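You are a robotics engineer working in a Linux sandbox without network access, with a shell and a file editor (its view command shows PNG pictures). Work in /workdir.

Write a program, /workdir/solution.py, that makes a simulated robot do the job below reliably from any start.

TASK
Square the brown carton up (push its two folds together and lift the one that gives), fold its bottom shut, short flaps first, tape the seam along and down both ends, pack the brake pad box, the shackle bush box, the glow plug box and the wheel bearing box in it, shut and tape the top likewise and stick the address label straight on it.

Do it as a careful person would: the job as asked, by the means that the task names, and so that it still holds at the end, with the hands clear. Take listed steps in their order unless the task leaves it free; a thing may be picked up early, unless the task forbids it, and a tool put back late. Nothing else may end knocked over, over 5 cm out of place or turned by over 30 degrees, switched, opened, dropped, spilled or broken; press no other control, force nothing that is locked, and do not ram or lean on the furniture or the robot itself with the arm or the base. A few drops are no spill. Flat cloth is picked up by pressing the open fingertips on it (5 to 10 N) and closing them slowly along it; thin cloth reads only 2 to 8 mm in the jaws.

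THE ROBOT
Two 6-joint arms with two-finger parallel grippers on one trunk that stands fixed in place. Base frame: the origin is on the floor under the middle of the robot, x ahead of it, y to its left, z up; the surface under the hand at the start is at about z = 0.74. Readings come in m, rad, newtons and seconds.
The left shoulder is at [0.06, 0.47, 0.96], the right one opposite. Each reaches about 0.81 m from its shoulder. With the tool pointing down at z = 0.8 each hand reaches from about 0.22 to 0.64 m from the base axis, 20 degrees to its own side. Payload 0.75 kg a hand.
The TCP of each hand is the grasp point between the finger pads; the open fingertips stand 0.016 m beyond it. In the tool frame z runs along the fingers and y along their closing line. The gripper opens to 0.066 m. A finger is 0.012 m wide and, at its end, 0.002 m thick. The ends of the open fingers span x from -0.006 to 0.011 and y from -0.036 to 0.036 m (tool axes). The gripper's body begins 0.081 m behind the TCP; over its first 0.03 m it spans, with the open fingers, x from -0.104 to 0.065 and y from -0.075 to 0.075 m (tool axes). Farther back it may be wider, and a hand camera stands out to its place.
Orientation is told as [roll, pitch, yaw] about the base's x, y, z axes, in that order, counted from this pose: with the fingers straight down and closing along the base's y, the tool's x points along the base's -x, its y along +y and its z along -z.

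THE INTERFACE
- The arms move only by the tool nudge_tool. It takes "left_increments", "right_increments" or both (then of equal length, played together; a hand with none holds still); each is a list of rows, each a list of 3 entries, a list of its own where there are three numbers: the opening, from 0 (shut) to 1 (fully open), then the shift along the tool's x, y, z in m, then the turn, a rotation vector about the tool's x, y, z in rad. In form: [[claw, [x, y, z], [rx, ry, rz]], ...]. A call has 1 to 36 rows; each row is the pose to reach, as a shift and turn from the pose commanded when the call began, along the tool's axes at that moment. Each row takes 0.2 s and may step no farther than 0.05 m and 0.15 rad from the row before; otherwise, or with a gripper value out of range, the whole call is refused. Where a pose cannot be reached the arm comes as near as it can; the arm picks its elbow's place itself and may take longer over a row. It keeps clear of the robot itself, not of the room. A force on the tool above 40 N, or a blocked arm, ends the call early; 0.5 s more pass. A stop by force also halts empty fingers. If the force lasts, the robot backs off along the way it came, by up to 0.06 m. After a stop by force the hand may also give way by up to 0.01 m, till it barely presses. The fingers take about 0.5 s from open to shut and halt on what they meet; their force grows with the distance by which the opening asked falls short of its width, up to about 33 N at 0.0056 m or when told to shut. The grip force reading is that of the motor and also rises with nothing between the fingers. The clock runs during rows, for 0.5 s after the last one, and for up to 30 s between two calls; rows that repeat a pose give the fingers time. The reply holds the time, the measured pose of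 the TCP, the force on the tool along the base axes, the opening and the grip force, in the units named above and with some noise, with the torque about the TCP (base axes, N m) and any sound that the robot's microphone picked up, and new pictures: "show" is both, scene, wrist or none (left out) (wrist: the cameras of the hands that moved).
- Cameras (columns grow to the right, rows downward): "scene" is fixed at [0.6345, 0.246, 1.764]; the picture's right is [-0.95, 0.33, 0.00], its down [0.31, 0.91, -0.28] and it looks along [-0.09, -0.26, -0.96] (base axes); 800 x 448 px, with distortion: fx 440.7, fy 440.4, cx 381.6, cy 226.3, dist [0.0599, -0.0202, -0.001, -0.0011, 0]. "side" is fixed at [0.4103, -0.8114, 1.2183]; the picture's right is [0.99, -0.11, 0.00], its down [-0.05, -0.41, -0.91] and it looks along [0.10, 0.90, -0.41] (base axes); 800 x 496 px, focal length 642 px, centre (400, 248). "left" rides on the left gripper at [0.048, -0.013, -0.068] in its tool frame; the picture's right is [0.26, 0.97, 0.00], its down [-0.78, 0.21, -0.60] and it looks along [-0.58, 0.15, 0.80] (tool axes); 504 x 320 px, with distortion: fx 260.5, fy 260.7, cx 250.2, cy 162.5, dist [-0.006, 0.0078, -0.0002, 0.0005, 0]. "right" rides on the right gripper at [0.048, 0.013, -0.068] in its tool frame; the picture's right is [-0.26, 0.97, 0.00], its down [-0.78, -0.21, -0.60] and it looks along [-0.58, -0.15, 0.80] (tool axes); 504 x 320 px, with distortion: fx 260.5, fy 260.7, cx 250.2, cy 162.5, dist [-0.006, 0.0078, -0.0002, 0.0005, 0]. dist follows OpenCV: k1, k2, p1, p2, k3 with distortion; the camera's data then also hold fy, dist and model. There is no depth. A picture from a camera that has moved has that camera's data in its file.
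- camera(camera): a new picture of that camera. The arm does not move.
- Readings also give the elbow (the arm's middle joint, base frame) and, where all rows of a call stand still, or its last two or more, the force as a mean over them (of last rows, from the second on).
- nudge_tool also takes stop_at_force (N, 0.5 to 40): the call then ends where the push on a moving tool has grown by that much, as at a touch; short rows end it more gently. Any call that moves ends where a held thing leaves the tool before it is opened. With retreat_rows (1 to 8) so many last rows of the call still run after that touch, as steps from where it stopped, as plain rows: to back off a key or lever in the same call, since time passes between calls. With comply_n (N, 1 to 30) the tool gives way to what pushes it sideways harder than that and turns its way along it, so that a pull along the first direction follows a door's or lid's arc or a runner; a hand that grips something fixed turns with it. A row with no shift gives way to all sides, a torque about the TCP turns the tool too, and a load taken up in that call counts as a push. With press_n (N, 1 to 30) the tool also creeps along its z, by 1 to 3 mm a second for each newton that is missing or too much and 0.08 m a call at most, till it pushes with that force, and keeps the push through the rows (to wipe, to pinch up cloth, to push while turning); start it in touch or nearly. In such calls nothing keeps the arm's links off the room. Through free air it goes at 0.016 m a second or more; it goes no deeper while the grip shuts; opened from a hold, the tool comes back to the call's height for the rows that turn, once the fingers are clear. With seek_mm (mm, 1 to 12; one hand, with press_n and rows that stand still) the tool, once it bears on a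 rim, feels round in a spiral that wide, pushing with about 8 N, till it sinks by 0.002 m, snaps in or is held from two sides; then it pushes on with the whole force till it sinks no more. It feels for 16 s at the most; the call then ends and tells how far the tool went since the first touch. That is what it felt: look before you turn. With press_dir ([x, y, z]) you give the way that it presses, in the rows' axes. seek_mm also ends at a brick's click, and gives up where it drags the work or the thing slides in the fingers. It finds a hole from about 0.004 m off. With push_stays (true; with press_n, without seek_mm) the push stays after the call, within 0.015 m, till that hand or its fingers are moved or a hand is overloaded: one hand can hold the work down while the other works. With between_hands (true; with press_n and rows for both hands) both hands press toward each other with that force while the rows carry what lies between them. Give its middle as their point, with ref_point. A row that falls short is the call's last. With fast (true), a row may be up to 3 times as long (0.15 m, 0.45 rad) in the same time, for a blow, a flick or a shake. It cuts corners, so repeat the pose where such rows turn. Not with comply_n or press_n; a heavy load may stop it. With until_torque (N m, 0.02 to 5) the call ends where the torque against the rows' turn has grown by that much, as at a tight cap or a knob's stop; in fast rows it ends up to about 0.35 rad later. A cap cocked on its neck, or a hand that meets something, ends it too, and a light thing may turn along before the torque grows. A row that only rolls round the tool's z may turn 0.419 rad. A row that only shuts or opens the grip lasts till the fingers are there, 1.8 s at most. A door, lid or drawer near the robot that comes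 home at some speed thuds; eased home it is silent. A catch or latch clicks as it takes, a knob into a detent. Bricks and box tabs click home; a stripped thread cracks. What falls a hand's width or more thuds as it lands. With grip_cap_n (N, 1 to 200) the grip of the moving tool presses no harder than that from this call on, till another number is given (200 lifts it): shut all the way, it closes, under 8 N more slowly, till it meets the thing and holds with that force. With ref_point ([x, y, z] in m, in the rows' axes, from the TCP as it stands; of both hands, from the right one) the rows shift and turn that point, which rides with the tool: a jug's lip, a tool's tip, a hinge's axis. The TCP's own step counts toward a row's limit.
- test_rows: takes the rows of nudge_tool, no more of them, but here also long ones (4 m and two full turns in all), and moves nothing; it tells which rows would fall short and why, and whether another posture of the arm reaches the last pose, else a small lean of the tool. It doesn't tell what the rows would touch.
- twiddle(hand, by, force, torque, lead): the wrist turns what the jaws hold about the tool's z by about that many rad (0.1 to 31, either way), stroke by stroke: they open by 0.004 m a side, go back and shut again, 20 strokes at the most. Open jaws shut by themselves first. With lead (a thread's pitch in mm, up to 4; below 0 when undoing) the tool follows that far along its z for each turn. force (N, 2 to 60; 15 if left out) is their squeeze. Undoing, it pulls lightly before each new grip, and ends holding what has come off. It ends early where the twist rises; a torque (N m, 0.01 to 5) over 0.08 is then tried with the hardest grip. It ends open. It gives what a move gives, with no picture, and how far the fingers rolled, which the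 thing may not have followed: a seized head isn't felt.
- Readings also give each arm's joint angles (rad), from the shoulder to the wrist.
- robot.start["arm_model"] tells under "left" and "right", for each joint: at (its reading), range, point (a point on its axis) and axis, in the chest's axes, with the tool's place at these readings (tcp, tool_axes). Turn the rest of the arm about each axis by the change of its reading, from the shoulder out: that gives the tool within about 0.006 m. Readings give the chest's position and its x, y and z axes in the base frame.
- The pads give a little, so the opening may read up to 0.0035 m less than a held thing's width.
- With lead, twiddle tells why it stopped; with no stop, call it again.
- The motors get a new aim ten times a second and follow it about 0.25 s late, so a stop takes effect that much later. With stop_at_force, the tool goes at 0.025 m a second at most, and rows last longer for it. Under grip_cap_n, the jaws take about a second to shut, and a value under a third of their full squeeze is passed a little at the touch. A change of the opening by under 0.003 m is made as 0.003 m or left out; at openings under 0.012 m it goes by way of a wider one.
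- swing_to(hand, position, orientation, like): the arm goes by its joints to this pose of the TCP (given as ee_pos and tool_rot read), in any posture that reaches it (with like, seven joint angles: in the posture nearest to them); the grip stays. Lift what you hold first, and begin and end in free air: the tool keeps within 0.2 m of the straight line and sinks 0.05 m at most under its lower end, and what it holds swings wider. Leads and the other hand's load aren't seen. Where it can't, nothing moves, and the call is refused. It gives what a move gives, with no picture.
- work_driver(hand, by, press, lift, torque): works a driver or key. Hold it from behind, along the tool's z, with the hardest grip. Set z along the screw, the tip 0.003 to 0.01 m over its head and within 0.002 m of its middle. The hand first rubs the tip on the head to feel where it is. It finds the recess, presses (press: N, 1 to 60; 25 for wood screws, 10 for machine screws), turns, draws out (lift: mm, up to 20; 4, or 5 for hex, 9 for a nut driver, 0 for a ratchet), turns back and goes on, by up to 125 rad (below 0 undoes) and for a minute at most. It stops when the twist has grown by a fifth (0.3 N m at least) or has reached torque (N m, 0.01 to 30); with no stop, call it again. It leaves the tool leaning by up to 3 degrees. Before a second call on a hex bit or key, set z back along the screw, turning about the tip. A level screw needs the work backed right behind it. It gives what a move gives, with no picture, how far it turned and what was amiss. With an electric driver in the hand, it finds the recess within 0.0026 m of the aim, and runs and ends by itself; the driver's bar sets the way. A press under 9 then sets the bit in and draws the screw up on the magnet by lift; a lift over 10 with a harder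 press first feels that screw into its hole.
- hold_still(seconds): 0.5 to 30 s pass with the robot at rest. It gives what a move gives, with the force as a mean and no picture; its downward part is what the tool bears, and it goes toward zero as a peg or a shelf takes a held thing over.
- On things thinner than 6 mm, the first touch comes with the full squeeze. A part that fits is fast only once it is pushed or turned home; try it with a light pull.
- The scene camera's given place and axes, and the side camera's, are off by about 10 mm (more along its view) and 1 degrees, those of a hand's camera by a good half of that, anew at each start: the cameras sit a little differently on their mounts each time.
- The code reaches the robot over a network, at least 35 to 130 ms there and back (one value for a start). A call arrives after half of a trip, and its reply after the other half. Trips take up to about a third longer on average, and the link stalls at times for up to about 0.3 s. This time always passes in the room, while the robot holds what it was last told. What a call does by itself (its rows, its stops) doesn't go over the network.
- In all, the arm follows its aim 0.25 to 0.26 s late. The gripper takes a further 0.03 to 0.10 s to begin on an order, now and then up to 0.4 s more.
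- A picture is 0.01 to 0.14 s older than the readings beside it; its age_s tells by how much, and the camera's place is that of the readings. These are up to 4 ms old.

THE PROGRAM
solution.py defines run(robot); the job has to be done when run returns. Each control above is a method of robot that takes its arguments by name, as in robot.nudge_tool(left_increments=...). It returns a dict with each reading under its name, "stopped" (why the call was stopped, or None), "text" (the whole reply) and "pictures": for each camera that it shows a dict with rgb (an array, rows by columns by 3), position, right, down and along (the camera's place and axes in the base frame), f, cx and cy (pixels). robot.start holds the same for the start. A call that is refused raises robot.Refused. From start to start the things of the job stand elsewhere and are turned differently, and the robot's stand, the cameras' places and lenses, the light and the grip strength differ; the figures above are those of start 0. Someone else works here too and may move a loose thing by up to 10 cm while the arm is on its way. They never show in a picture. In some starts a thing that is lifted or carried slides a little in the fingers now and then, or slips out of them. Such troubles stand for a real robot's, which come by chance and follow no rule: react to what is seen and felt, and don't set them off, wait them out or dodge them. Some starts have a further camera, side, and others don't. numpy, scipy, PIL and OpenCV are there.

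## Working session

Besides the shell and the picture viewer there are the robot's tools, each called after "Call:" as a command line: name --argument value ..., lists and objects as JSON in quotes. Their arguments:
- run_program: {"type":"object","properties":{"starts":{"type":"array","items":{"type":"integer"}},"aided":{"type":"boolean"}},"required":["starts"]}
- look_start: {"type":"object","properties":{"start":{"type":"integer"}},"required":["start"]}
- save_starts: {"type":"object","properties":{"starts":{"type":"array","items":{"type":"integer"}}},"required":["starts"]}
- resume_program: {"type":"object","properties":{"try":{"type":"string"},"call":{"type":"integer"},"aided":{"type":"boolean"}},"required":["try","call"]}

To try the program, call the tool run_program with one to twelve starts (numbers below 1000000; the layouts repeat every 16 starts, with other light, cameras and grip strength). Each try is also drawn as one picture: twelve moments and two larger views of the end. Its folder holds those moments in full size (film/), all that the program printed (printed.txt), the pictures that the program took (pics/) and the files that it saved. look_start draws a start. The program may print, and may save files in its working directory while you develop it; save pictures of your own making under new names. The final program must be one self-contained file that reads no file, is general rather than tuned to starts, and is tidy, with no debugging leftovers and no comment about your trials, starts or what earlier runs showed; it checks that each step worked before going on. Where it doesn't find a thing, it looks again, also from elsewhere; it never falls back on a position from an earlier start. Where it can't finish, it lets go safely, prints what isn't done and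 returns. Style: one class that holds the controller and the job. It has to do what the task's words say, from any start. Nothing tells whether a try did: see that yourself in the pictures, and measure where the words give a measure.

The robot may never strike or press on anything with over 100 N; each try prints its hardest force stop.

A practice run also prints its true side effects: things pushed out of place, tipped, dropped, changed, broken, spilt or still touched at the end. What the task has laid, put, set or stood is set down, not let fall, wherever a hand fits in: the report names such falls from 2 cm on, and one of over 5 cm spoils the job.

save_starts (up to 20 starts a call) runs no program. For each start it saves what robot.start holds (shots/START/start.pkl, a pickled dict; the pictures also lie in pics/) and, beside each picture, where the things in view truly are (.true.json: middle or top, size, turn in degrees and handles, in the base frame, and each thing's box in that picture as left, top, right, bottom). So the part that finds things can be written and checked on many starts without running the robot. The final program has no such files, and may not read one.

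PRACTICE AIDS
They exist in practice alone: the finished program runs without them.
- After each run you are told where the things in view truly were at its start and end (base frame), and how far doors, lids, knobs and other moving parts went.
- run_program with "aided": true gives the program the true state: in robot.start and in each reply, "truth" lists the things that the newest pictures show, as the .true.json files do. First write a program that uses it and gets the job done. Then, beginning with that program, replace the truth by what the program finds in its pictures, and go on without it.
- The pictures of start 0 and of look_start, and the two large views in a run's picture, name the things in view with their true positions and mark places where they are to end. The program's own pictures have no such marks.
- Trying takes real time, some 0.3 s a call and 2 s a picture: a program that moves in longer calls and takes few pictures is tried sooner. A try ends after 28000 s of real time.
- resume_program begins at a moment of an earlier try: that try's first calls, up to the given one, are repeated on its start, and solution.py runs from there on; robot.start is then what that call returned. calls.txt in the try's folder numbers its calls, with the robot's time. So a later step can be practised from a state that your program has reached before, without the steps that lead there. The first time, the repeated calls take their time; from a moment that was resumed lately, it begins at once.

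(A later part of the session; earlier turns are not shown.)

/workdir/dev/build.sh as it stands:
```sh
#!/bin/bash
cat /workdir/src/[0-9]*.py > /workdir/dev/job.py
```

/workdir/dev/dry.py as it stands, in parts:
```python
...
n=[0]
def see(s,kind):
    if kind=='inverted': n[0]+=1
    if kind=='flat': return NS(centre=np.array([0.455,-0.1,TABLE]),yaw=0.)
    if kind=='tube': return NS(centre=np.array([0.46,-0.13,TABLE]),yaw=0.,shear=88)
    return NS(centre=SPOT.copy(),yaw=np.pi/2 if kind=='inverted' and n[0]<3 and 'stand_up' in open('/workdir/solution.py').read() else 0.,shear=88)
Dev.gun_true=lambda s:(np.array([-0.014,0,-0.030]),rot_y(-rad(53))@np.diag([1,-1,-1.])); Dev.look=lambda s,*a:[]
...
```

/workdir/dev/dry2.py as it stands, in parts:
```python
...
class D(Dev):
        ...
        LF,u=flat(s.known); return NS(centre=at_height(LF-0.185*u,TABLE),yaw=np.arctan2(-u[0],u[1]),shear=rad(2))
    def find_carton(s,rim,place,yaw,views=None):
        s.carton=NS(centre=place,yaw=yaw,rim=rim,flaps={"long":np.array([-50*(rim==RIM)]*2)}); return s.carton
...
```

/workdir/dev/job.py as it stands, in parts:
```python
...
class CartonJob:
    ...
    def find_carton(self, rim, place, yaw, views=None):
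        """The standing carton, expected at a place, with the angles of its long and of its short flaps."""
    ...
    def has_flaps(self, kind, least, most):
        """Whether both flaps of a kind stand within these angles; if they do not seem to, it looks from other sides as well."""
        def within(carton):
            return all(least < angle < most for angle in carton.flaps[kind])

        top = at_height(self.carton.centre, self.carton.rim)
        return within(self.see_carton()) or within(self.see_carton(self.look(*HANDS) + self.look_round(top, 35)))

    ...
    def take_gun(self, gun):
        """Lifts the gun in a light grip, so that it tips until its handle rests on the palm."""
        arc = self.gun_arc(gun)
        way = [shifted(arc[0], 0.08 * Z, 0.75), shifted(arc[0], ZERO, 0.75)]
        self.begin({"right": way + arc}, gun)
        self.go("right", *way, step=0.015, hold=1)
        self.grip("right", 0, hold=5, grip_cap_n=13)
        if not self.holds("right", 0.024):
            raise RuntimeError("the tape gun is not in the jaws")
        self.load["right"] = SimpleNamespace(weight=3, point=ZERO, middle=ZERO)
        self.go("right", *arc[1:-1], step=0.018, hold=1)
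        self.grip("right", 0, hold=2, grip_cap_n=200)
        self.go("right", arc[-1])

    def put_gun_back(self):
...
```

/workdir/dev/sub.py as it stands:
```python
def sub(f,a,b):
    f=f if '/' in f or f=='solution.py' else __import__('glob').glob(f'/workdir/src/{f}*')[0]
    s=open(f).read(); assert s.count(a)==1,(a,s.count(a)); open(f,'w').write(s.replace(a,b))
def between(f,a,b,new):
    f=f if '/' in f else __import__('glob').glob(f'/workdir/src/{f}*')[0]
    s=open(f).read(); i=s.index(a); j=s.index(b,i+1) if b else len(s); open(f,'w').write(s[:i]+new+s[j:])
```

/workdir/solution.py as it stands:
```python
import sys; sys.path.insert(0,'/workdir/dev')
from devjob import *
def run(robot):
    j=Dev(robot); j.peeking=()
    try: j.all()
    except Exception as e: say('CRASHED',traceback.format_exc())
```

```bash
cd /workdir; python3 - <<'E'
import sys; sys.path.insert(0,'dev')
from sub import *
sub('90','''grip_cap_n=200)
                back =''','''grip_cap_n=200)
            with suppress(*troubles):
                back =''')
E
cat src/60_square.py src/70_pack.py; bash dev/build.sh; python3 dev/dry2.py 0 5 2>&1 | tail -8 | cut -c1-200
```

```text
    # ---- Squaring up

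    def pushing_place(self, flat):
        """Where the flat carton has room and its folds can be pushed together hard; and how hard that is."""
        def lever(centre, yaw):
            return max(abs((centre - SHOULDER[h]) @ rot_z(yaw) @ X) for h in HANDS)

        def cost(centre, yaw):
            hands = [goal(centre + 0.192 * out, tool(slant(out, lean), -out), by=NAIL)
                     for out, lean in ((rot_z(yaw) @ Y, 15), (rot_z(yaw) @ -Y, -4))]
            room = clearance(np.vstack([footprint(centre, yaw, 0.25, 0.372)] + [w.p + hand_points(0) @ w.R.T for w in hands]), blocks)
            moved = np.linalg.norm(centre - flat.centre) + 0.2 * abs(yaw - flat.yaw)
            return max(lever(centre, yaw), 0.36) + 4 * max(0.005 - room, 0) + 0.2 * moved

        blocks = self.surroundings()
        centre, yaw = min(((at_height([x, flat.centre[1] + y], TABLE), rad(yaw)) for x, y, yaw in product(
            np.arange(self.edge + 0.083, 0.46, 0.015), np.arange(-0.04, 0.041, 0.01), range(-12, 21, 4))), key=lambda pose: cost(*pose))
        return SimpleNamespace(centre=centre, yaw=yaw, push=min(22, SHOULDER_TORQUE / lever(centre, yaw)))

    def open_flat(self, flat, place):
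        """Pushes the two folds together, lifts the right one and bends the carton past square."""
        def nail(hand, point, yaw, lean, force=ZERO):
            camera = -SIDE[hand] * rot_z(np.clip(yaw, rad(-15), rad(8 if hand == "left" else 45))) @ Y
            R = tool(slant(SIDE[hand] * rot_z(yaw) @ Y, lean), camera)
            return self.within_reach(hand, goal(point, R, 0, force, NAIL), NAIL, 0.05)

        def left_lean(lying):
            return 6 if lying is flat else (10, 14, 7, 12)[self.attempt]  # which brings the nail to the seam between the two layers

        def at_fold(hand, lying, offset, gap, height=0.0, push=0, press=0):
            v, u, _ = rot_z(lying.yaw).T
            point = lying.centre + offset * v + (0.186 + gap) * SIDE[hand] * u + height * Z
            return nail(hand, point, lying.yaw, left_lean(lying) if hand == "left" else -4, -push * SIDE[hand] * u - press * Z)

        def awkward(hand, offset):
            w, blocks = at_fold(hand, flat, offset, 0.011), self.surroundings()
            points = w.p + hand_points(0) @ w.R.T
            crowded = max(0.004 - clearance(points, blocks), 0) + max(0.02 - clearance(points, blocks[-1:]), 0)
            return abs(offset) + 10 * crowded + 0.3 * abs(w.R[:, 2] @ rot_z(flat.yaw) @ X) + (self.plan(hand, [w])[1] < 0.01)

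        def folds(lying, *stage):
            return {h: [at_fold(h, lying, offsets[h], *stage)] for h in HANDS}

        def seat(lying, gap):
            """Sets both nails on the table beside the folds; the right one then pushes the carton up to the left one."""
            u = rot_z(lying.yaw) @ Y
            self.move(folds(lying, gap, 0, 0, 3), step=0.012, hold=1)
            self.move({"left": [nail("left", self.where("left", NAIL), lying.yaw, left_lean(lying), -6 * u - 4 * Z)],
                       "right": [nail("right", self.where("right", NAIL) + 2 * gap * u + 0.001 * Z, lying.yaw, -4, 6 * u)]},
                      step=0.01, hold=2)

        def gap():
            return np.linalg.norm(self.where("left", NAIL) - self.where("right", NAIL))

        offsets = {h: min((0, -0.015, 0.015, -0.03, 0.03), key=lambda offset: awkward(h, offset)) for h in HANDS}
        self.begin({h: [at_fold(h, flat, offsets[h], 0.011, height) for height in (0.12, 0.02)] for h in HANDS}, flat)
        self.move(folds(flat, 0.011, 0.02))
        seat(flat, 0.011)
        lying = self.pushing_place(flat)
        self.move(folds(flat, 0, 0.008, 7), step=0.006)
        self.move(folds(lying, 0, 0.008, 7), step=0.01)
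        self.move(folds(lying, 0, 0.005, 3))
        self.move(folds(lying, 0.006, 0.005))
        seat(lying, 0.006)
        self.peek()
        (v, u, _), left, right = rot_z(lying.yaw).T, self.where("left", NAIL), self.where("right", NAIL)
        pivot = right + 0.15 * u
        span, aside = (left - pivot) @ u, (left - pivot) @ v
        target = at_height(place - 0.11 * Y + offsets["right"] * X, pivot[2])

        def both(shear, push, left_lean, right_lean, rock=0, moved=0, clear=0):
            yaw, foot = lying.yaw * (1 - moved), pivot + moved * (target - pivot)
            across, along, _ = rot_z(yaw).T
            a = at_height(foot, left[2]) + span * slant(along, 90 - rock) + aside * across
            b = foot + 0.15 * slant(-along, 90 - shear + rock) - 0.005 * Z - clear * along
            press = np.interp(shear, [50, 70], [4, 0]) * (push > 0)
            return (nail("left", a, yaw, left_lean, push * unit(b - a) - press * Z),
                    nail("right", b, yaw, right_lean, push * unit(a - b)))

        def do(*stages, step=0.012):
            self.move(dict(zip(HANDS, zip(*[both(*stage) for stage in stages]))), step=step, hold=1)
            self.peek()

        do((3, 10, 10, -4), (14, 10, 10, -4))
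        flat_gap = gap()
        # Rocking the fingers under load breaks the creases loose.
        do((14, 16, 10, -11), (14, 16, 10, -4), (14, lying.push, 10, -11), (14, lying.push, 10, -4),
           (14, 15, 16, -11), (14, 15, 10, -4), (14, 12, 12, -4))
        do((22, 8, 15, -3), (30, 6, 15, -3), (40, 4, 15, -3))
        if gap() > flat_gap - 0.005:
            do((20, 5, 15, -4), (2, 5, 15, -4), (2, 0, 15, -4, 0, 0, 0.01))
            raise RuntimeError("the fold did not give")
        do((50, 3, 17, -3), (58, 2, 20, -3))
        do((70, 2, 22, -2, 6, 0.1), (85, 2, 26, 0, 18, 0.3), (100, 2, 32, 2, 30, 0.6),
           (115, 2, 38, 5, 40, 0.85), (138, 2, 44, 12, 50, 1))
        self.call("hold_still", seconds=8)
        do((120, 1, 38, 6, 38, 1), (110, 1, 30, 2, 22, 1), (105, 1, 26, 0, 8, 1), (102, 0, 24, 0, 0, 1))
        do((102, 0, 24, 0, 0, 1, 0.055), step=0.008)
        self.move({"left": [shifted(self.aim["left"], 0.015 * Y), shifted(self.aim["left"], 0.04 * Y + 0.20 * Z)],
                   "right": [self.aim["right"], shifted(self.aim["right"], 0.10 * Z - 0.02 * Y)]})

    def stand_up(self, tube, place):
        """Takes the lying carton by its upper bottom flap and stands it on its top flaps."""
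        def held(tip, grip=0, lift=0.012, depth=0.008):
            share = min(tip / 85, 1)
            A = rot_z(tube.yaw * (1 - share)) @ rot_y(rad(tip))
            middle = at_height(tube.centre + share * (place - tube.centre),
                               TABLE + lift + (HEIGHT / 2 + FLAP) * np.sin(rad(tip)) + SHORT / 2 * np.cos(rad(tip)))
            R = rot_z(-tube.yaw) @ tool(slant(-X, 82), -Y)
            point = middle + A @ (np.array([-0.10, 0, 0.0755]) - depth * R[:, 2]) + 0.012 * share * X
            return self.within_reach("right", goal(point, A @ R, grip))

        front = held(0, 1, 0, 0.063)
        reach = [shifted(front, 0.06 * Z), shifted(front, 0.008 * Z), held(0, 1, 0)]
        carry = [held(tip) for tip in (15, 30, 45, 60, 75)] + [held(90, lift=0.008), held(90, lift=-0.002)]
        self.begin({"right": reach + carry}, tube)
        self.go("right", *reach, step=0.02)
        self.grip("right", 0)
        self.peek()
        self.go("right", *carry, step=0.02, turn=0.08, hold=1)
        self.let_go("right", 0.5, 0.05 * Z)

    def let_go(self, hand, opening, away):
        self.grip(hand, opening, hold=2)
        self.go(hand, self.within_reach(hand, shifted(self.aim[hand], away)))

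    def peek(self):
        pass


    # ---- Packing

    def grasps(self, hand, box, blocks, most_lean, most_depth):
        """Ways to take a lying box from above that keep clear of the blocks, the best first."""
        options = []
        for across in (0, 1):
            length, width, height = box.size[1 - across], box.size[across], box.size[2]
            for side, pitch, roll, offset, depth, play in product(
                    (1, -1), (0, 10, -10, 20, -20, 30, -30, 40, -40), (0, 8, -8, 16, -16, 24, -24),
                    (0, 0.012, -0.012, 0.024, -0.024), (most_depth, 0.012), (0.022, 0.011)):
                if width < OPENING - 0.008 and abs(offset) < length / 2 - 0.015 and np.hypot(pitch, roll) <= most_lean:
                    cost = abs(pitch) / 15 + abs(roll) / 6 + abs(offset) / 0.01 - depth / 0.008 - play / 0.011
                    options.append((cost, across, side, pitch, roll, offset, min(depth, height - 0.004), play))
        for _, across, side, pitch, roll, offset, depth, play in sorted(options):
            along = side * box.axes[:, 1 - across]
            level = tool(slant(along, pitch), along)
            R, width = spin(rad(roll) * along) @ level, box.size[across] / np.cos(rad(roll)) + play
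            point = box.centre + offset * along + (box.size[2] / 2 - depth) * Z
            grasp = goal(point, R, min(1, width / OPENING), by=TIP)
            if not postures(hand, grasp.p, R):
                continue
            grasp.p += max(0, TABLE + 0.002 - (grasp.p + hand_points(width) @ R.T)[:, 2].min()) * Z
            over = shifted(grasp, (0.04 + box.size[2]) * unit(Z - R[:, 2]))
            way = [self.within_reach(hand, shifted(over, 0.04 * Z + 0.035 * R[:, 0])), over, grasp]
            if hand_clearance(way, blocks) > 0.003 and self.plan(hand, way)[1] > 0.05:
                held = goal(point, level, by=TIP)
                yield SimpleNamespace(hand=hand, way=way, width=box.size[across],
                                      box=block(level.T @ (box.centre - held.p), level.T @ box.axes, box.size))

    def holding(self, grasp, box, lift=0.0, grip=0):
        """The waypoint that brings the grasped box to where `box` lies."""
        return goal(box.centre + lift * Z, box.axes @ grasp.box.axes.T, grip, by=grasp.box.centre)

    def plan_packing(self, name, box, blocks):
        """The right hand's grasp that takes a box into its slot, and that slot."""
        along, height = SLOTS[name]
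        axes = rot_z(self.carton.yaw)
        centre = at_height(self.carton.centre, FLOOR + height + box.size[2] / 2) + along * axes[:, 0]
        for grasp in self.grasps("right", box, blocks, 10, 0.016):
            for quarters in range(4):
                slot = block(centre, axes @ rot_z(quarters * np.pi / 2), box.size)
                way = [self.holding(grasp, slot, 0.1), self.holding(grasp, slot)]
                if abs(way[1].R[:, 1] @ axes[:, 0]) > 0.9 and way[1].R[1, 0] * grasp.way[2].R[1, 0] > 0 and self.plan("right", way)[1] > 0.05:
                    return grasp, slot
        return None

    def plan_relay(self, name, box, blocks):
        """A grasp of either hand that takes a box to a free place from which the right hand can pack it, and that place."""
        places = [block([x, y, TABLE + box.size[2] / 2], rot_z(rad(yaw)), box.size)
                  for x, y, yaw in sorted(product(np.arange(0.29, 0.5, 0.03), np.arange(-0.07, 0.06, 0.02), (90, 60, 120, 30, 150, 0)),
                                          key=lambda p: np.hypot(p[0] - 0.35, p[1] - 0.01) + abs(p[2] - 90) / 1000)]
        outlines = [footprint(place.centre, np.arctan2(*place.axes[1::-1, 0]), *box.size[:2]) for place in places]
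        free = (place for place, outline in zip(places, outlines)
                if outline[:, 0].min() > self.edge + 0.008 and clearance(outline, blocks) > 0.015)
        places = list(islice((place for place in free if self.plan_packing(name, place, blocks)), 12))
        for hand in HANDS:
            for grasp in islice(self.grasps(hand, box, blocks, 45, 0.024), 60):
                for place, half in product(places, (0, 1)):
                    place = block(place.centre, place.axes @ rot_z(half * np.pi), box.size)
                    way = [self.holding(grasp, place, lift, grasp.width / OPENING + 0.14) for lift in (0.07, 0)]
                    if self.plan(hand, way)[1] > 0.05 and hand_clearance(way, blocks) > 0.006:
                        return grasp, place
        raise RuntimeError(f"the {name} is out of reach")

    def raised(self, hand, w, height):
        return self.within_reach(hand, shifted(w, max(0, height - w.p[2]) * Z))

    def pick(self, name, grasp, height):
        """Looks at a box from close by, corrects the grasp by what that shows, takes the box and lifts it."""
        hand, box = grasp.hand, self.boxes[name]
        self.begin({hand: [self.raised(hand, grasp.way[0], height)] + grasp.way})
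        self.go(hand, grasp.way[0], hold=1)
        model = partial(lying_box, size=box.size, colour=BOX_COLOURS[name])
        start = [*box.centre[:2], np.arctan2(*box.axes[1::-1, 0]), TABLE]
        seen = box_found(fit(self.look(hand), model, start, [0.016, 0.016, 0.2, 0], 300, BOX_COLOURS[name] + " white"))
        if seen.quality < 0.6:
            raise RuntimeError(f"the {name} is not where it was")
        turn = seen.axes @ box.axes.T
        over, down = (goal(seen.centre + turn @ (w.p - box.centre), turn @ w.R, w.grip) for w in grasp.way[1:])
        self.go(hand, over, down, step=0.015, hold=1)
        self.grip(hand, 0)
        self.peek()
        if not self.holds(hand, grasp.width):
            raise RuntimeError(f"the {name} is not in the jaws")
        back = [shifted(w, ZERO, 0) for w in (self.raised(hand, over, height), over, down)]
        self.carried = SimpleNamespace(hand=hand, width=grasp.width, back=back)
        self.go(hand, *back[1::-1], step=0.02)

    def set_down(self, hand, above, near, down):
        self.begin({hand: [above, near, down]})
        self.go(hand, near, step=0.02)
        with suppress(RuntimeError):  # the box has come to rest early
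            self.go(hand, shifted(down, -0.001 * Z), step=0.008, hold=1)
        self.peek()
        self.carried = None
        self.grip(hand, min(1, (self.opening(hand) + 0.009) / OPENING), hold=2)
        self.go(hand, *[shifted(w, ZERO, self.aim[hand].grip) for w in (near, above)], step=0.02)

    def move_box(self, name):
        """Takes a box one stage on: into the carton if the right hand reaches it, else to where it does."""
        box = self.boxes[name]
        blocks = self.surroundings(name) + open_carton_blocks(self.carton)
        packing = self.plan_packing(name, box, blocks)
        grasp, place = packing or self.plan_relay(name, box, blocks)
        height = 0.96 if packing else 0.9
        self.pick(name, grasp, height)
        down = self.holding(grasp, place)
        self.set_down(grasp.hand, self.raised(grasp.hand, down, height), shifted(down, 0.025 * Z), down)
        self.boxes[name] = place
        if not packing:
            self.park(grasp.hand)
        return bool(packing)
         ~~~~^^
  File "/workdir/dev/job.py", line 958, in has_flaps
    return within(self.see_carton()) or within(self.see_carton(self.look(*HANDS) + self.look_round(top, 35)))
           ~~~~~~^^^^^^^^^^^^^^^^^^^
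  File "/workdir/dev/job.py", line 955, in within
    return all(least < angle < most for angle in carton.flaps[kind])
                                                 ~~~~~~~~~~~~^^^^^^
KeyError: 'short'
```

```bash
cd /workdir; python3 - <<'E'
import sys; sys.path.insert(0,'dev')
from sub import *
sub('60','''
    def peek(self):
        pass

''','')
s=open('dev/dry2.py').read()
s=s.replace("    def find_carton(s,rim","    def peek(s): pass\n    def has_flaps(s,*a): return True\n    def find_carton(s,rim"); open('dev/dry2.py','w').write(s)
E
cat > dev/final.sh <<'E'
#!/bin/bash
bash /workdir/dev/build.sh
python3 - <<'P'
import re,ast
s=open('/workdir/dev/job.py').read()
s=re.sub(r'(?m)^ *self\.peek\(\)\n','',s)
s=re.sub(r'\n{3,}(?=    )','\n\n',s); s=re.sub(r'\n{4,}','\n\n\n',s); s=re.sub(r'(?<=\S)\n(    # ---- )',r'\n\n\1',s)
ast.parse(s); assert 'peek' not in s
open('/workdir/solution.py','w').write(s)
names=set(re.findall(r'(?m)^\s*def (\w+)',s))|{n for l in re.findall(r'(?m)^([A-Z_, ]+) = ',s) for n in re.findall(r'\w+',l)}
print('unused',[n for n in names if len(re.findall(r'\b'+n+r'\b',s))<2],'lines',s.count('\n'),'widest',max(map(len,s.split('\n'))))
P
E
bash dev/final.sh; python3 dev/dry2.py 0 5 2>&1 | tail -4 | cut -c1-200; python3 -m pyflakes solution.py 2>&1 | head
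```

```text
unused ['__init__'] lines 1803 widest 149
0 spot [ 0.395 -0.129] t874 [[-0.02  0.  ] yaw -3>0 22N] {'open_flat:l feeder': 5}
5 spot [ 0.385 -0.135] t927 [[-0.004  0.   ] yaw 16>4 22N] {}
python3.13: No module named pyflakes
```

Call:
run_program --starts '[128,129,130,131,132,133]' --aided false

```text
start 128: the program ran to its end; ended at 1067 s after 507 calls; force stops 0; side effects: none; picture: runs/135_start128/film.png
truly, at the start (base frame, m): brown carton middle [0.443, -0.035, 0.742], turned -93.0 degrees; brake pad box middle [0.378, 0.154, 0.759], turned -174.0 degrees; brown carton inside top [0.398, -0.033, 0.818], turned -93.0 degrees; shackle bush box middle [0.668, 0.313, 0.76], turned -154.0 degrees; glow plug box middle [0.472, 0.165, 0.752], turned -85.0 degrees; wheel bearing box middle [0.551, 0.189, 0.751], turned 22.0 degrees; address label middle [0.443, 0.309, 0.815], turned -83.0 degrees; brown carton front bottom flap middle [0.354, -0.03, 0.742], turned to 0.0 degrees (shut 90.0, open 0.0); brown carton left bottom flap middle [0.36, 0.004, 0.748], turned to 0.0 degrees (shut 90.0, open 0.0); brown carton back bottom flap middle [0.346, -0.18, 0.751], turned to 0.0 degrees (shut 90.0, open 0.0); label feeder middle [0.469, 0.312, 0.777], turned -83.0 degrees; brown carton right bottom flap middle [0.349, -0.215, 0.744], turned to -0.0 degrees (shut 90.0, open 0.0); brown carton left wall middle [0.445, 0.0, 0.748], turned to 2.0 degrees (shut 90.0, open 0.0); brown carton back wall middle [0.435, -0.185, 0.751], turned to 178.0 degrees (shut 90.0, open 0.0); brown carton right wall middle [0.433, -0.22, 0.744], turned to 2.0 degrees (shut 90.0, open 0.0); brown carton left top flap middle [0.53, -0.004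, 0.748], turned to 0.0 degrees (shut 90.0, open 0.0)
truly, at the end (base frame, m): brown carton middle [0.383, -0.206, 0.792], turned 164.0 degrees; brake pad box middle [0.377, -0.129, 0.765], turned -106.0 degrees; brown carton inside top [0.404, -0.132, 0.748], turned 164.0 degrees; shackle bush box middle [0.43, -0.144, 0.766], turned 74.0 degrees; glow plug box middle [0.402, -0.134, 0.796], turned 74.0 degrees; wheel bearing box middle [0.401, -0.133, 0.819], turned 77.0 degrees; address label middle [0.413, -0.098, 0.845], turned -106.0 degrees; brown carton back top flap middle [0.414, -0.095, 0.843], turned to 90.3 degrees (shut 90.0, open 0.0); brown carton front top flap middle [0.393, -0.169, 0.843], turned to 90.2 degrees (shut 90.0, open 0.0); seventeen millimetre socket middle [0.367, -0.479, 0.76], turned -90.0 degrees; brown carton right top flap middle [0.333, -0.112, 0.839], turned to 90.0 degrees (shut 90.0, open 0.0); brown carton back wall middle [0.424, -0.058, 0.792], turned to 90.2 degrees (shut 90.0, open 0.0); fifteen millimetre socket middle [0.367, -0.535, 0.76], turned -90.0 degrees; red tape gun middle [0.507, -0.388, 0.769], turned -2.0 degrees; brown carton left top flap middle [0.474, -0.152, 0.839], turned to 90.0 degrees (shut 90.0, open 0.0); label feeder middle [0.469, 0.312, 0.777], turned -83.0 degrees
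truly, parts that move: brown carton front bottom flap turns from 90 (shut) to 0 (open) degrees: 0 at the start, 0 to 90.4 on the way, 90 at the end; brown carton left bottom flap turns from 90 (shut) to 0 (open) degrees: 0 at the start, 0 to 156.7 on the way, 89.7 at the end; brown carton back bottom flap turns from 90 (shut) to 0 (open) degrees: 0 at the start, -2.4 to 90.4 on the way, 90 at the end; brown carton right bottom flap turns from 90 (shut) to 0 (open) degrees: -0 at the start, -0 to 164.1 on the way, 89.7 at the end; brown carton left wall turns from 90 (shut) to 0 (open) degrees: 2 at the start, 2 to 135 on the way, 89.8 at the end; brown carton back wall turns from 90 (shut) to 0 (open) degrees: 178 at the start, 45 to 178 on the way, 90.2 at the end; brown carton right wall turns from 90 (shut) to 0 (open) degrees: 2 at the start, 2 to 135 on the way, 89.8 at the end; brown carton left top flap turns from 90 (shut) to 0 (open) degrees: 0 at the start, -1.2 to 160.6 on the way, 90 at the end
The carton is packed, taped and labelled.

start 129: the program ran to its end; ended at 1077 s after 511 calls; force stops 0; side effects: none; picture: runs/135_start129/film.png
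truly, at the start (base frame, m): brown carton middle [0.373, -0.148, 0.742], turned -61.0 degrees; brake pad box middle [0.337, 0.139, 0.759], turned -91.0 degrees; brown carton inside top [0.334, -0.169, 0.818], turned -61.0 degrees; shackle bush box middle [0.633, 0.146, 0.76], turned -6.0 degrees; glow plug box middle [0.431, 0.067, 0.752], turned -54.0 degrees; wheel bearing box middle [0.556, 0.057, 0.751], turned 138.0 degrees; address label middle [0.423, 0.222, 0.815], turned -92.0 degrees; brown carton left wall middle [0.356, -0.117, 0.748], turned to 2.0 degrees (shut 90.0, open 0.0); label feeder middle [0.449, 0.221, 0.777], turned -92.0 degrees; brown carton front bottom flap middle [0.295, -0.191, 0.742], turned to 0.0 degrees (shut 90.0, open 0.0); brown carton left bottom flap middle [0.281, -0.158, 0.748], turned to 0.0 degrees (shut 90.0, open 0.0); brown carton back wall middle [0.445, -0.279, 0.751], turned to 178.0 degrees (shut 90.0, open 0.0); brown carton back bottom flap middle [0.367, -0.322, 0.751], turned to 0.0 degrees (shut 90.0, open 0.0); brown carton front top flap middle [0.451, -0.105, 0.742], turned to 0.0 degrees (shut 90.0, open 0.0); brown carton left top flap middle [0.43, -0.076, 0.748], turned to 0.0 degrees (shut 90.0, open 0.0); brown carton right wall middle [0.462, -0.31, 0.744], turned to 2.0 degrees (shut 90.0, open 0.0)
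truly, at the end (base frame, m): brown carton middle [0.37, -0.216, 0.792], turned 165.0 degrees; brake pad box middle [0.365, -0.136, 0.765], turned 75.0 degrees; brown carton inside top [0.39, -0.142, 0.748], turned 165.0 degrees; shackle bush box middle [0.416, -0.152, 0.766], turned -105.0 degrees; glow plug box middle [0.39, -0.141, 0.796], turned 75.0 degrees; wheel bearing box middle [0.389, -0.141, 0.819], turned -15.0 degrees; address label middle [0.397, -0.109, 0.845], turned -106.0 degrees; brown carton front top flap middle [0.38, -0.179, 0.843], turned to 90.1 degrees (shut 90.0, open 0.0); label feeder middle [0.449, 0.221, 0.777], turned -92.0 degrees; brown carton back top flap middle [0.399, -0.104, 0.843], turned to 90.3 degrees (shut 90.0, open 0.0); red tape gun middle [0.457, -0.475, 0.769], turned 5.0 degrees; brown carton left top flap middle [0.46, -0.161, 0.839], turned to 90.0 degrees (shut 90.0, open 0.0); brown carton right top flap middle [0.318, -0.122, 0.839], turned to 90.0 degrees (shut 90.0, open 0.0); brown carton back wall middle [0.409, -0.067, 0.792], turned to 90.6 degrees (shut 90.0, open 0.0); seventeen millimetre socket middle [0.317, -0.579, 0.76], turned -90.0 degrees; brown carton left wall middle [0.497, -0.171, 0.792], turned to 89.4 degrees (shut 90.0, open 0.0)
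truly, parts that move: brown carton left wall turns from 90 (shut) to 0 (open) degrees: 2 at the start, 2 to 135 on the way, 89.4 at the end; brown carton front bottom flap turns from 90 (shut) to 0 (open) degrees: 0 at the start, 0 to 90.3 on the way, 90 at the end; brown carton left bottom flap turns from 90 (shut) to 0 (open) degrees: 0 at the start, 0 to 157.8 on the way, 89.7 at the end; brown carton back wall turns from 90 (shut) to 0 (open) degrees: 178 at the start, 45 to 178 on the way, 90.6 at the end; brown carton back bottom flap turns from 90 (shut) to 0 (open) degrees: 0 at the start, -2.3 to 90.3 on the way, 90 at the end; brown carton front top flap turns from 90 (shut) to 0 (open) degrees: 0 at the start, -102.1 to 90.3 on the way, 90.1 at the end; brown carton left top flap turns from 90 (shut) to 0 (open) degrees: 0 at the start, -1.5 to 160.1 on the way, 90 at the end; brown carton right wall turns from 90 (shut) to 0 (open) degrees: 2 at the start, 2 to 135 on the way, 89.4 at the end
The carton is packed, taped and labelled.

start 130: the program ran to its end; ended at 1198 s after 584 calls; force stops 1, the hardest at 40 N; side effects: none; picture: runs/135_start130/film.png
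truly, at the start (base frame, m): brown carton middle [0.391, -0.096, 0.742], turned -75.0 degrees; brake pad box middle [0.354, 0.12, 0.759], turned 17.0 degrees; brown carton inside top [0.348, -0.108, 0.818], turned -75.0 degrees; shackle bush box middle [0.574, 0.117, 0.76], turned 49.0 degrees; glow plug box middle [0.703, 0.2, 0.752], turned 140.0 degrees; wheel bearing box middle [0.458, 0.099, 0.751], turned -80.0 degrees; address label middle [0.413, 0.263, 0.815], turned -80.0 degrees; brown carton left bottom flap middle [0.3, -0.084, 0.748], turned to 0.0 degrees (shut 90.0, open 0.0); brown carton front bottom flap middle [0.305, -0.119, 0.742], turned to 0.0 degrees (shut 90.0, open 0.0); brown carton left wall middle [0.382, -0.062, 0.748], turned to 2.0 degrees (shut 90.0, open 0.0); brown carton back bottom flap middle [0.345, -0.264, 0.751], turned to 0.0 degrees (shut 90.0, open 0.0); brown carton back wall middle [0.43, -0.24, 0.751], turned to 178.0 degrees (shut 90.0, open 0.0); brown carton left top flap middle [0.463, -0.039, 0.748], turned to 0.0 degrees (shut 90.0, open 0.0); brown carton front top flap middle [0.476, -0.072, 0.742], turned to 0.0 degrees (shut 90.0, open 0.0); brown carton right bottom flap middle [0.358, -0.297, 0.744], turned to -0.0 degrees (shut 90.0, open 0.0); brown carton right wall middle [0.44, -0.274, 0.744], turned to 2.0 degrees (shut 90.0, open 0.0)
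truly, at the end (base frame, m): brown carton middle [0.37, -0.218, 0.792], turned 165.0 degrees; brake pad box middle [0.365, -0.134, 0.765], turned 75.0 degrees; brown carton inside top [0.39, -0.144, 0.748], turned 165.0 degrees; shackle bush box middle [0.414, -0.152, 0.766], turned 75.0 degrees; glow plug box middle [0.39, -0.144, 0.796], turned 75.0 degrees; wheel bearing box middle [0.389, -0.145, 0.819], turned -107.0 degrees; address label middle [0.398, -0.109, 0.845], turned -105.0 degrees; brown carton front top flap middle [0.38, -0.181, 0.843], turned to 90.1 degrees (shut 90.0, open 0.0); red tape gun middle [0.458, -0.432, 0.769], turned -4.0 degrees; label feeder middle [0.439, 0.267, 0.777], turned -80.0 degrees; brown carton back top flap middle [0.4, -0.106, 0.843], turned to 90.3 degrees (shut 90.0, open 0.0); brown carton left top flap middle [0.461, -0.163, 0.839], turned to 90.0 degrees (shut 90.0, open 0.0); seventeen millimetre socket middle [0.317, -0.529, 0.76], turned -90.0 degrees; brown carton right top flap middle [0.319, -0.124, 0.839], turned to 90.0 degrees (shut 90.0, open 0.0); brown carton back wall middle [0.41, -0.069, 0.792], turned to 90.5 degrees (shut 90.0, open 0.0); fifteen millimetre socket middle [0.317, -0.585, 0.76], turned -90.0 degrees
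truly, parts that move: brown carton left bottom flap turns from 90 (shut) to 0 (open) degrees: 0 at the start, 0 to 163.1 on the way, 89.7 at the end; brown carton front bottom flap turns from 90 (shut) to 0 (open) degrees: 0 at the start, 0 to 90.3 on the way, 90 at the end; brown carton left wall turns from 90 (shut) to 0 (open) degrees: 2 at the start, 2 to 135 on the way, 89.5 at the end; brown carton back bottom flap turns from 90 (shut) to 0 (open) degrees: 0 at the start, -2.6 to 90.4 on the way, 90 at the end; brown carton back wall turns from 90 (shut) to 0 (open) degrees: 178 at the start, 45 to 178 on the way, 90.5 at the end; brown carton left top flap turns from 90 (shut) to 0 (open) degrees: 0 at the start, 0 to 157.1 on the way, 90 at the end; brown carton front top flap turns from 90 (shut) to 0 (open) degrees: 0 at the start, -103.5 to 90.3 on the way, 90.1 at the end; brown carton right bottom flap turns from 90 (shut) to 0 (open) degrees: -0 at the start, -0 to 164.3 on the way, 89.7 at the end
pack the brake pad box: a move ended early: stopped in row 1 (left hand): the force on the tool passed its limit at 40 N (the readings are from after the stop); the commanded pose is now the measured one
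tape the top: a move ended early: stopped in row 1 (right hand): the held thing left the tool; the commanded pose is now the measured one
The carton is packed, taped and labelled.

start 131: the program ran to its end; ended at 1144 s after 517 calls; force stops 0; side effects: none; picture: runs/135_start131/film.png
truly, at the start (base frame, m): brown carton middle [0.374, -0.037, 0.742], turned -79.0 degrees; brake pad box middle [0.333, 0.178, 0.759], turned -92.0 degrees; brown carton inside top [0.33, -0.045, 0.818], turned -79.0 degrees; shackle bush box middle [0.56, 0.306, 0.76], turned 6.0 degrees; glow plug box middle [0.422, 0.184, 0.752], turned -77.0 degrees; wheel bearing box middle [0.589, 0.129, 0.751], turned -116.0 degrees; address label middle [0.334, 0.323, 0.815], turned -87.0 degrees; brown carton front bottom flap middle [0.287, -0.054, 0.742], turned to 0.0 degrees (shut 90.0, open 0.0); brown carton left wall middle [0.367, -0.002, 0.748], turned to 2.0 degrees (shut 90.0, open 0.0); brown carton left bottom flap middle [0.284, -0.019, 0.748], turned to 0.0 degrees (shut 90.0, open 0.0); brown carton back wall middle [0.403, -0.184, 0.751], turned to 178.0 degrees (shut 90.0, open 0.0); brown carton back bottom flap middle [0.316, -0.201, 0.751], turned to 0.0 degrees (shut 90.0, open 0.0); brown carton front top flap middle [0.461, -0.019, 0.742], turned to 0.0 degrees (shut 90.0, open 0.0); brown carton left top flap middle [0.45, 0.015, 0.748], turned to 0.0 degrees (shut 90.0, open 0.0); brown carton back top flap middle [0.49, -0.166, 0.751], turned to 0.0 degrees (shut 90.0, open 0.0); label feeder middle [0.36, 0.324, 0.777], turned -87.0 degrees
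truly, at the end (base frame, m): brown carton middle [0.375, -0.214, 0.792], turned 163.0 degrees; brake pad box middle [0.372, -0.134, 0.765], turned -105.0 degrees; brown carton inside top [0.397, -0.141, 0.748], turned 163.0 degrees; shackle bush box middle [0.422, -0.15, 0.766], turned 75.0 degrees; glow plug box middle [0.398, -0.141, 0.796], turned 75.0 degrees; wheel bearing box middle [0.395, -0.142, 0.819], turned -106.0 degrees; address label middle [0.403, -0.105, 0.845], turned -107.0 degrees; brown carton front top flap middle [0.386, -0.178, 0.843], turned to 90.2 degrees (shut 90.0, open 0.0); brown carton back top flap middle [0.404, -0.102, 0.843], turned to 90.3 degrees (shut 90.0, open 0.0); red tape gun middle [0.454, -0.385, 0.769], turned 0.0 degrees; seventeen millimetre socket middle [0.317, -0.479, 0.76], turned -90.0 degrees; brown carton right top flap middle [0.325, -0.117, 0.839], turned to 90.0 degrees (shut 90.0, open 0.0); brown carton left top flap middle [0.465, -0.162, 0.839], turned to 90.7 degrees (shut 90.0, open 0.0); brown carton back wall middle [0.415, -0.066, 0.792], turned to 91.9 degrees (shut 90.0, open 0.0); fifteen millimetre socket middle [0.317, -0.535, 0.76], turned -90.0 degrees; label feeder middle [0.36, 0.324, 0.777], turned -87.0 degrees
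truly, parts that move: brown carton front bottom flap turns from 90 (shut) to 0 (open) degrees: 0 at the start, 0 to 90.3 on the way, 90 at the end; brown carton left wall turns from 90 (shut) to 0 (open) degrees: 2 at the start, 2 to 135 on the way, 88.1 at the end; brown carton left bottom flap turns from 90 (shut) to 0 (open) degrees: 0 at the start, 0 to 160.2 on the way, 89.7 at the end; brown carton back wall turns from 90 (shut) to 0 (open) degrees: 178 at the start, 45 to 178 on the way, 91.9 at the end; brown carton back bottom flap turns from 90 (shut) to 0 (open) degrees: 0 at the start, -2.6 to 90.3 on the way, 90 at the end; brown carton front top flap turns from 90 (shut) to 0 (open) degrees: 0 at the start, -102.8 to 90.4 on the way, 90.2 at the end; brown carton left top flap turns from 90 (shut) to 0 (open) degrees: 0 at the start, -0.8 to 163.5 on the way, 90.7 at the end; brown carton back top flap turns from 90 (shut) to 0 (open) degrees: 0 at the start, -104.3 to 90.4 on the way, 90.3 at the end
The carton is packed, taped and labelled.

start 132: the program ran to its end; ended at 1048 s after 495 calls; force stops 0; side effects: none; picture: runs/135_start132/film.png
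truly, at the start (base frame, m): brown carton middle [0.402, -0.183, 0.742], turned -82.0 degrees; brake pad box middle [0.326, 0.013, 0.759], turned -175.0 degrees; brown carton inside top [0.358, -0.189, 0.818], turned -82.0 degrees; shackle bush box middle [0.609, -0.052, 0.76], turned -112.0 degrees; glow plug box middle [0.492, 0.014, 0.752], turned -80.0 degrees; wheel bearing box middle [0.518, 0.124, 0.751], turned -15.0 degrees; address label middle [0.339, 0.163, 0.815], turned -92.0 degrees; label feeder middle [0.365, 0.162, 0.777], turned -92.0 degrees; brown carton back wall middle [0.423, -0.331, 0.751], turned to 178.0 degrees (shut 90.0, open 0.0); brown carton back top flap middle [0.511, -0.319, 0.751], turned to 0.0 degrees (shut 90.0, open 0.0); brown carton back bottom flap middle [0.336, -0.344, 0.751], turned to 0.0 degrees (shut 90.0, open 0.0); brown carton right wall middle [0.428, -0.366, 0.744], turned to 2.0 degrees (shut 90.0, open 0.0); brown carton right bottom flap middle [0.344, -0.378, 0.744], turned to -0.0 degrees (shut 90.0, open 0.0); brown carton left wall middle [0.397, -0.148, 0.748], turned to 2.0 degrees (shut 90.0, open 0.0); brown carton front top flap middle [0.49, -0.171, 0.742], turned to 0.0 degrees (shut 90.0, open 0.0); brown carton front bottom flap middle [0.314, -0.196, 0.742], turned to 0.0 degrees (shut 90.0, open 0.0)
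truly, at the end (base frame, m): brown carton middle [0.371, -0.226, 0.792], turned 164.0 degrees; brake pad box middle [0.365, -0.149, 0.765], turned -105.0 degrees; brown carton inside top [0.392, -0.152, 0.748], turned 164.0 degrees; shackle bush box middle [0.417, -0.162, 0.766], turned -104.0 degrees; glow plug box middle [0.39, -0.154, 0.796], turned -105.0 degrees; wheel bearing box middle [0.39, -0.152, 0.819], turned -104.0 degrees; address label middle [0.395, -0.116, 0.845], turned -106.0 degrees; label feeder middle [0.365, 0.162, 0.777], turned -92.0 degrees; brown carton front top flap middle [0.382, -0.189, 0.843], turned to 90.1 degrees (shut 90.0, open 0.0); brown carton back top flap middle [0.4, -0.114, 0.843], turned to 90.3 degrees (shut 90.0, open 0.0); brown carton left top flap middle [0.461, -0.173, 0.839], turned to 90.0 degrees (shut 90.0, open 0.0); red tape gun middle [0.459, -0.528, 0.769], turned 2.0 degrees; brown carton right top flap middle [0.32, -0.13, 0.839], turned to 90.0 degrees (shut 90.0, open 0.0); brown carton back wall middle [0.41, -0.077, 0.792], turned to 91.5 degrees (shut 90.0, open 0.0); brown carton left wall middle [0.498, -0.183, 0.792], turned to 88.5 degrees (shut 90.0, open 0.0); brown carton right wall middle [0.283, -0.12, 0.792], turned to 88.5 degrees (shut 90.0, open 0.0)
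truly, parts that move: brown carton back wall turns from 90 (shut) to 0 (open) degrees: 178 at the start, 45 to 178 on the way, 91.5 at the end; brown carton back top flap turns from 90 (shut) to 0 (open) degrees: 0 at the start, -105.9 to 90.4 on the way, 90.3 at the end; brown carton back bottom flap turns from 90 (shut) to 0 (open) degrees: 0 at the start, -1.5 to 90.3 on the way, 90 at the end; brown carton right wall turns from 90 (shut) to 0 (open) degrees: 2 at the start, 2 to 135 on the way, 88.5 at the end; brown carton right bottom flap turns from 90 (shut) to 0 (open) degrees: -0 at the start, -0 to 167.1 on the way, 89.7 at the end; brown carton left wall turns from 90 (shut) to 0 (open) degrees: 2 at the start, 2 to 135 on the way, 88.5 at the end; brown carton front top flap turns from 90 (shut) to 0 (open) degrees: 0 at the start, -103.8 to 90.3 on the way, 90.1 at the end; brown carton front bottom flap turns from 90 (shut) to 0 (open) degrees: 0 at the start, 0 to 90.3 on the way, 90 at the end
The carton is packed, taped and labelled.

start 133: the program ran to its end; ended at 1123 s after 513 calls; force stops 0; side effects: none; picture: runs/135_start133/film.png
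truly, at the start (base frame, m): brown carton middle [0.382, -0.092, 0.742], turned -74.0 degrees; brake pad box middle [0.365, 0.124, 0.759], turned 99.0 degrees; brown carton inside top [0.339, -0.104, 0.818], turned -74.0 degrees; shackle bush box middle [0.538, 0.132, 0.76], turned -28.0 degrees; glow plug box middle [0.633, 0.224, 0.752], turned -169.0 degrees; wheel bearing box middle [0.31, 0.248, 0.751], turned -165.0 degrees; address label middle [0.43, 0.26, 0.815], turned -78.0 degrees; brown carton left bottom flap middle [0.291, -0.081, 0.748], turned to 0.0 degrees (shut 90.0, open 0.0); brown carton front bottom flap middle [0.296, -0.116, 0.742], turned to 0.0 degrees (shut 90.0, open 0.0); brown carton left wall middle [0.372, -0.058, 0.748], turned to 2.0 degrees (shut 90.0, open 0.0); brown carton back bottom flap middle [0.337, -0.26, 0.751], turned to 0.0 degrees (shut 90.0, open 0.0); brown carton back wall middle [0.422, -0.236, 0.751], turned to 178.0 degrees (shut 90.0, open 0.0); brown carton left top flap middle [0.454, -0.035, 0.748], turned to 0.0 degrees (shut 90.0, open 0.0); brown carton front top flap middle [0.467, -0.068, 0.742], turned to 0.0 degrees (shut 90.0, open 0.0); brown carton right bottom flap middle [0.35, -0.293, 0.744], turned to -0.0 degrees (shut 90.0, open 0.0); brown carton right wall middle [0.432, -0.27, 0.744], turned to 2.0 degrees (shut 90.0, open 0.0)
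truly, at the end (base frame, m): brown carton middle [0.371, -0.213, 0.792], turned 164.0 degrees; brake pad box middle [0.363, -0.133, 0.765], turned -103.0 degrees; brown carton inside top [0.392, -0.139, 0.748], turned 164.0 degrees; shackle bush box middle [0.414, -0.146, 0.766], turned 77.0 degrees; glow plug box middle [0.388, -0.139, 0.796], turned 77.0 degrees; wheel bearing box middle [0.386, -0.14, 0.819], turned 167.0 degrees; address label middle [0.397, -0.105, 0.845], turned -106.0 degrees; brown carton front top flap middle [0.381, -0.176, 0.843], turned to 90.1 degrees (shut 90.0, open 0.0); brown carton back top flap middle [0.396, -0.1, 0.843], turned to 90.3 degrees (shut 90.0, open 0.0); red tape gun middle [0.455, -0.426, 0.769], turned 9.0 degrees; label feeder middle [0.455, 0.266, 0.777], turned -78.0 degrees; brown carton right top flap middle [0.318, -0.116, 0.839], turned to 90.0 degrees (shut 90.0, open 0.0); brown carton back wall middle [0.406, -0.063, 0.792], turned to 92.6 degrees (shut 90.0, open 0.0); brown carton left top flap middle [0.459, -0.159, 0.839], turned to 90.0 degrees (shut 90.0, open 0.0); seventeen millimetre socket middle [0.317, -0.529, 0.76], turned -90.0 degrees; fifteen millimetre socket middle [0.317, -0.585, 0.76], turned -90.0 degrees
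truly, parts that move: brown carton left bottom flap turns from 90 (shut) to 0 (open) degrees: 0 at the start, 0 to 163.6 on the way, 89.7 at the end; brown carton front bottom flap turns from 90 (shut) to 0 (open) degrees: 0 at the start, 0 to 90.3 on the way, 90 at the end; brown carton left wall turns from 90 (shut) to 0 (open) degrees: 2 at the start, 2 to 135 on the way, 87.4 at the end; brown carton back bottom flap turns from 90 (shut) to 0 (open) degrees: 0 at the start, -2.1 to 90.3 on the way, 90 at the end; brown carton back wall turns from 90 (shut) to 0 (open) degrees: 178 at the start, 45 to 178 on the way, 92.6 at the end; brown carton left top flap turns from 90 (shut) to 0 (open) degrees: 0 at the start, -1.7 to 164.8 on the way, 90 at the end; brown carton front top flap turns from 90 (shut) to 0 (open) degrees: 0 at the start, -105.4 to 90.3 on the way, 90.1 at the end; brown carton right bottom flap turns from 90 (shut) to 0 (open) degrees: -0 at the start, -0 to 165.8 on the way, 89.7 at the end
The carton is packed, taped and labelled.
```

```bash
cd /workdir; ls runs/135_start130 runs/135_start130/film; ls runs/135_start130/pics | wc -l; ls runs/135_start130/pics | tail -12; cat runs/135_start130/printed.txt; cat runs/135_start130/pics/$(ls runs/135_start130/pics | grep json | tail -1) | head -c 900
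```

```text
runs/135_start130:
calls.txt
film
film.png
pics
printed.txt
solution.py

runs/135_start130/film:
00_0s.png
01_114s.png
02_239s.png
03_469s.png
04_589s.png
05_776s.png
06_853s.png
07_923s.png
08_935s.png
09_1102s.png
10_1131s.png
11_1198s.png
392
601_left.json
601_left.png
602_scene.json
602_scene.png
608_scene.json
608_scene.png
620_left.json
620_left.png
621_right.json
621_right.png
622_scene.json
622_scene.png
pack the brake pad box: a move ended early: stopped in row 1 (left hand): the force on the tool passed its limit at 40 N (the readings are from after the stop); the commanded pose is now the measured one
tape the top: a move ended early: stopped in row 1 (right hand): the held thing left the tool; the commanded pose is now the measured one
The carton is packed, taped and labelled.
{"position": [0.5278, 0.3268, 1.9171], "right": [-0.9641, 0.2654, 0.0], "down": [0.2542, 0.9235, -0.2875], "along": [-0.0763, -0.2771, -0.9578], "f": 610.6, "cx": 381.6, "cy": 226.3, "fy": 610.3, "dist": [0.0599, -0.0202, -0.001, -0.0011, 0], "model": "radial", "age_s": 0.086}
```

View /workdir/runs/135_start130/film.png

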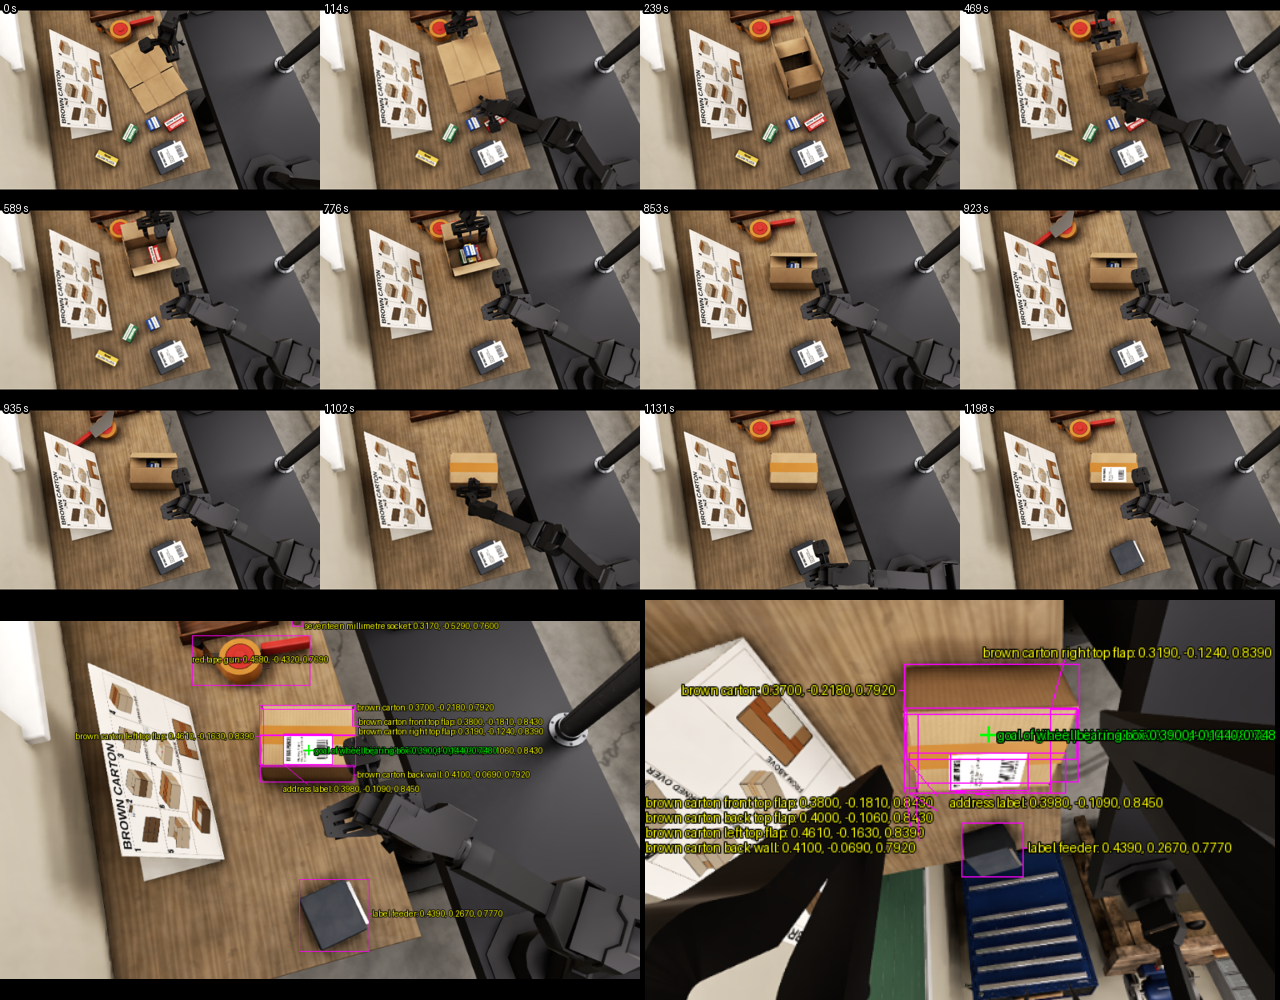

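```bash
cd /workdir; python3 - <<'E'
import cv2,glob,json,numpy as np
best=[]
for f in glob.glob('runs/135_*/pics/0[0-4]*.png')+glob.glob('shots/*/pics/*side.png'):
    im=cv2.imread(f); w=(im.min(2)>200)&(np.ptp(im,2)<25); 
    e=cv2.Canny(im,80,160)>0; d=cv2.blur(w.astype(np.float32),(41,41))>0.45
    best.append(((e&d).sum(),f))
best.sort(reverse=True); print(best[:8])
cv2.imwrite('v/m.png',np.vstack([cv2.resize(cv2.imread(f),(1300,800),interpolation=cv2.INTER_CUBIC) for _,f in best[:2]]))
E
```

```text
[(np.int64(6182), 'shots/11/pics/000_side.png'), (np.int64(5903), 'shots/1/pics/000_side.png'), (np.int64(5805), 'runs/135_start128/pics/000_side.png'), (np.int64(5799), 'runs/135_start131/pics/020_right.png'), (np.int64(5740), 'shots/0/pics/000_side.png'), (np.int64(5675), 'shots/3/pics/000_side.png'), (np.int64(5559), 'shots/9/pics/000_side.png'), (np.int64(5504), 'shots/10/pics/000_side.png')]
```

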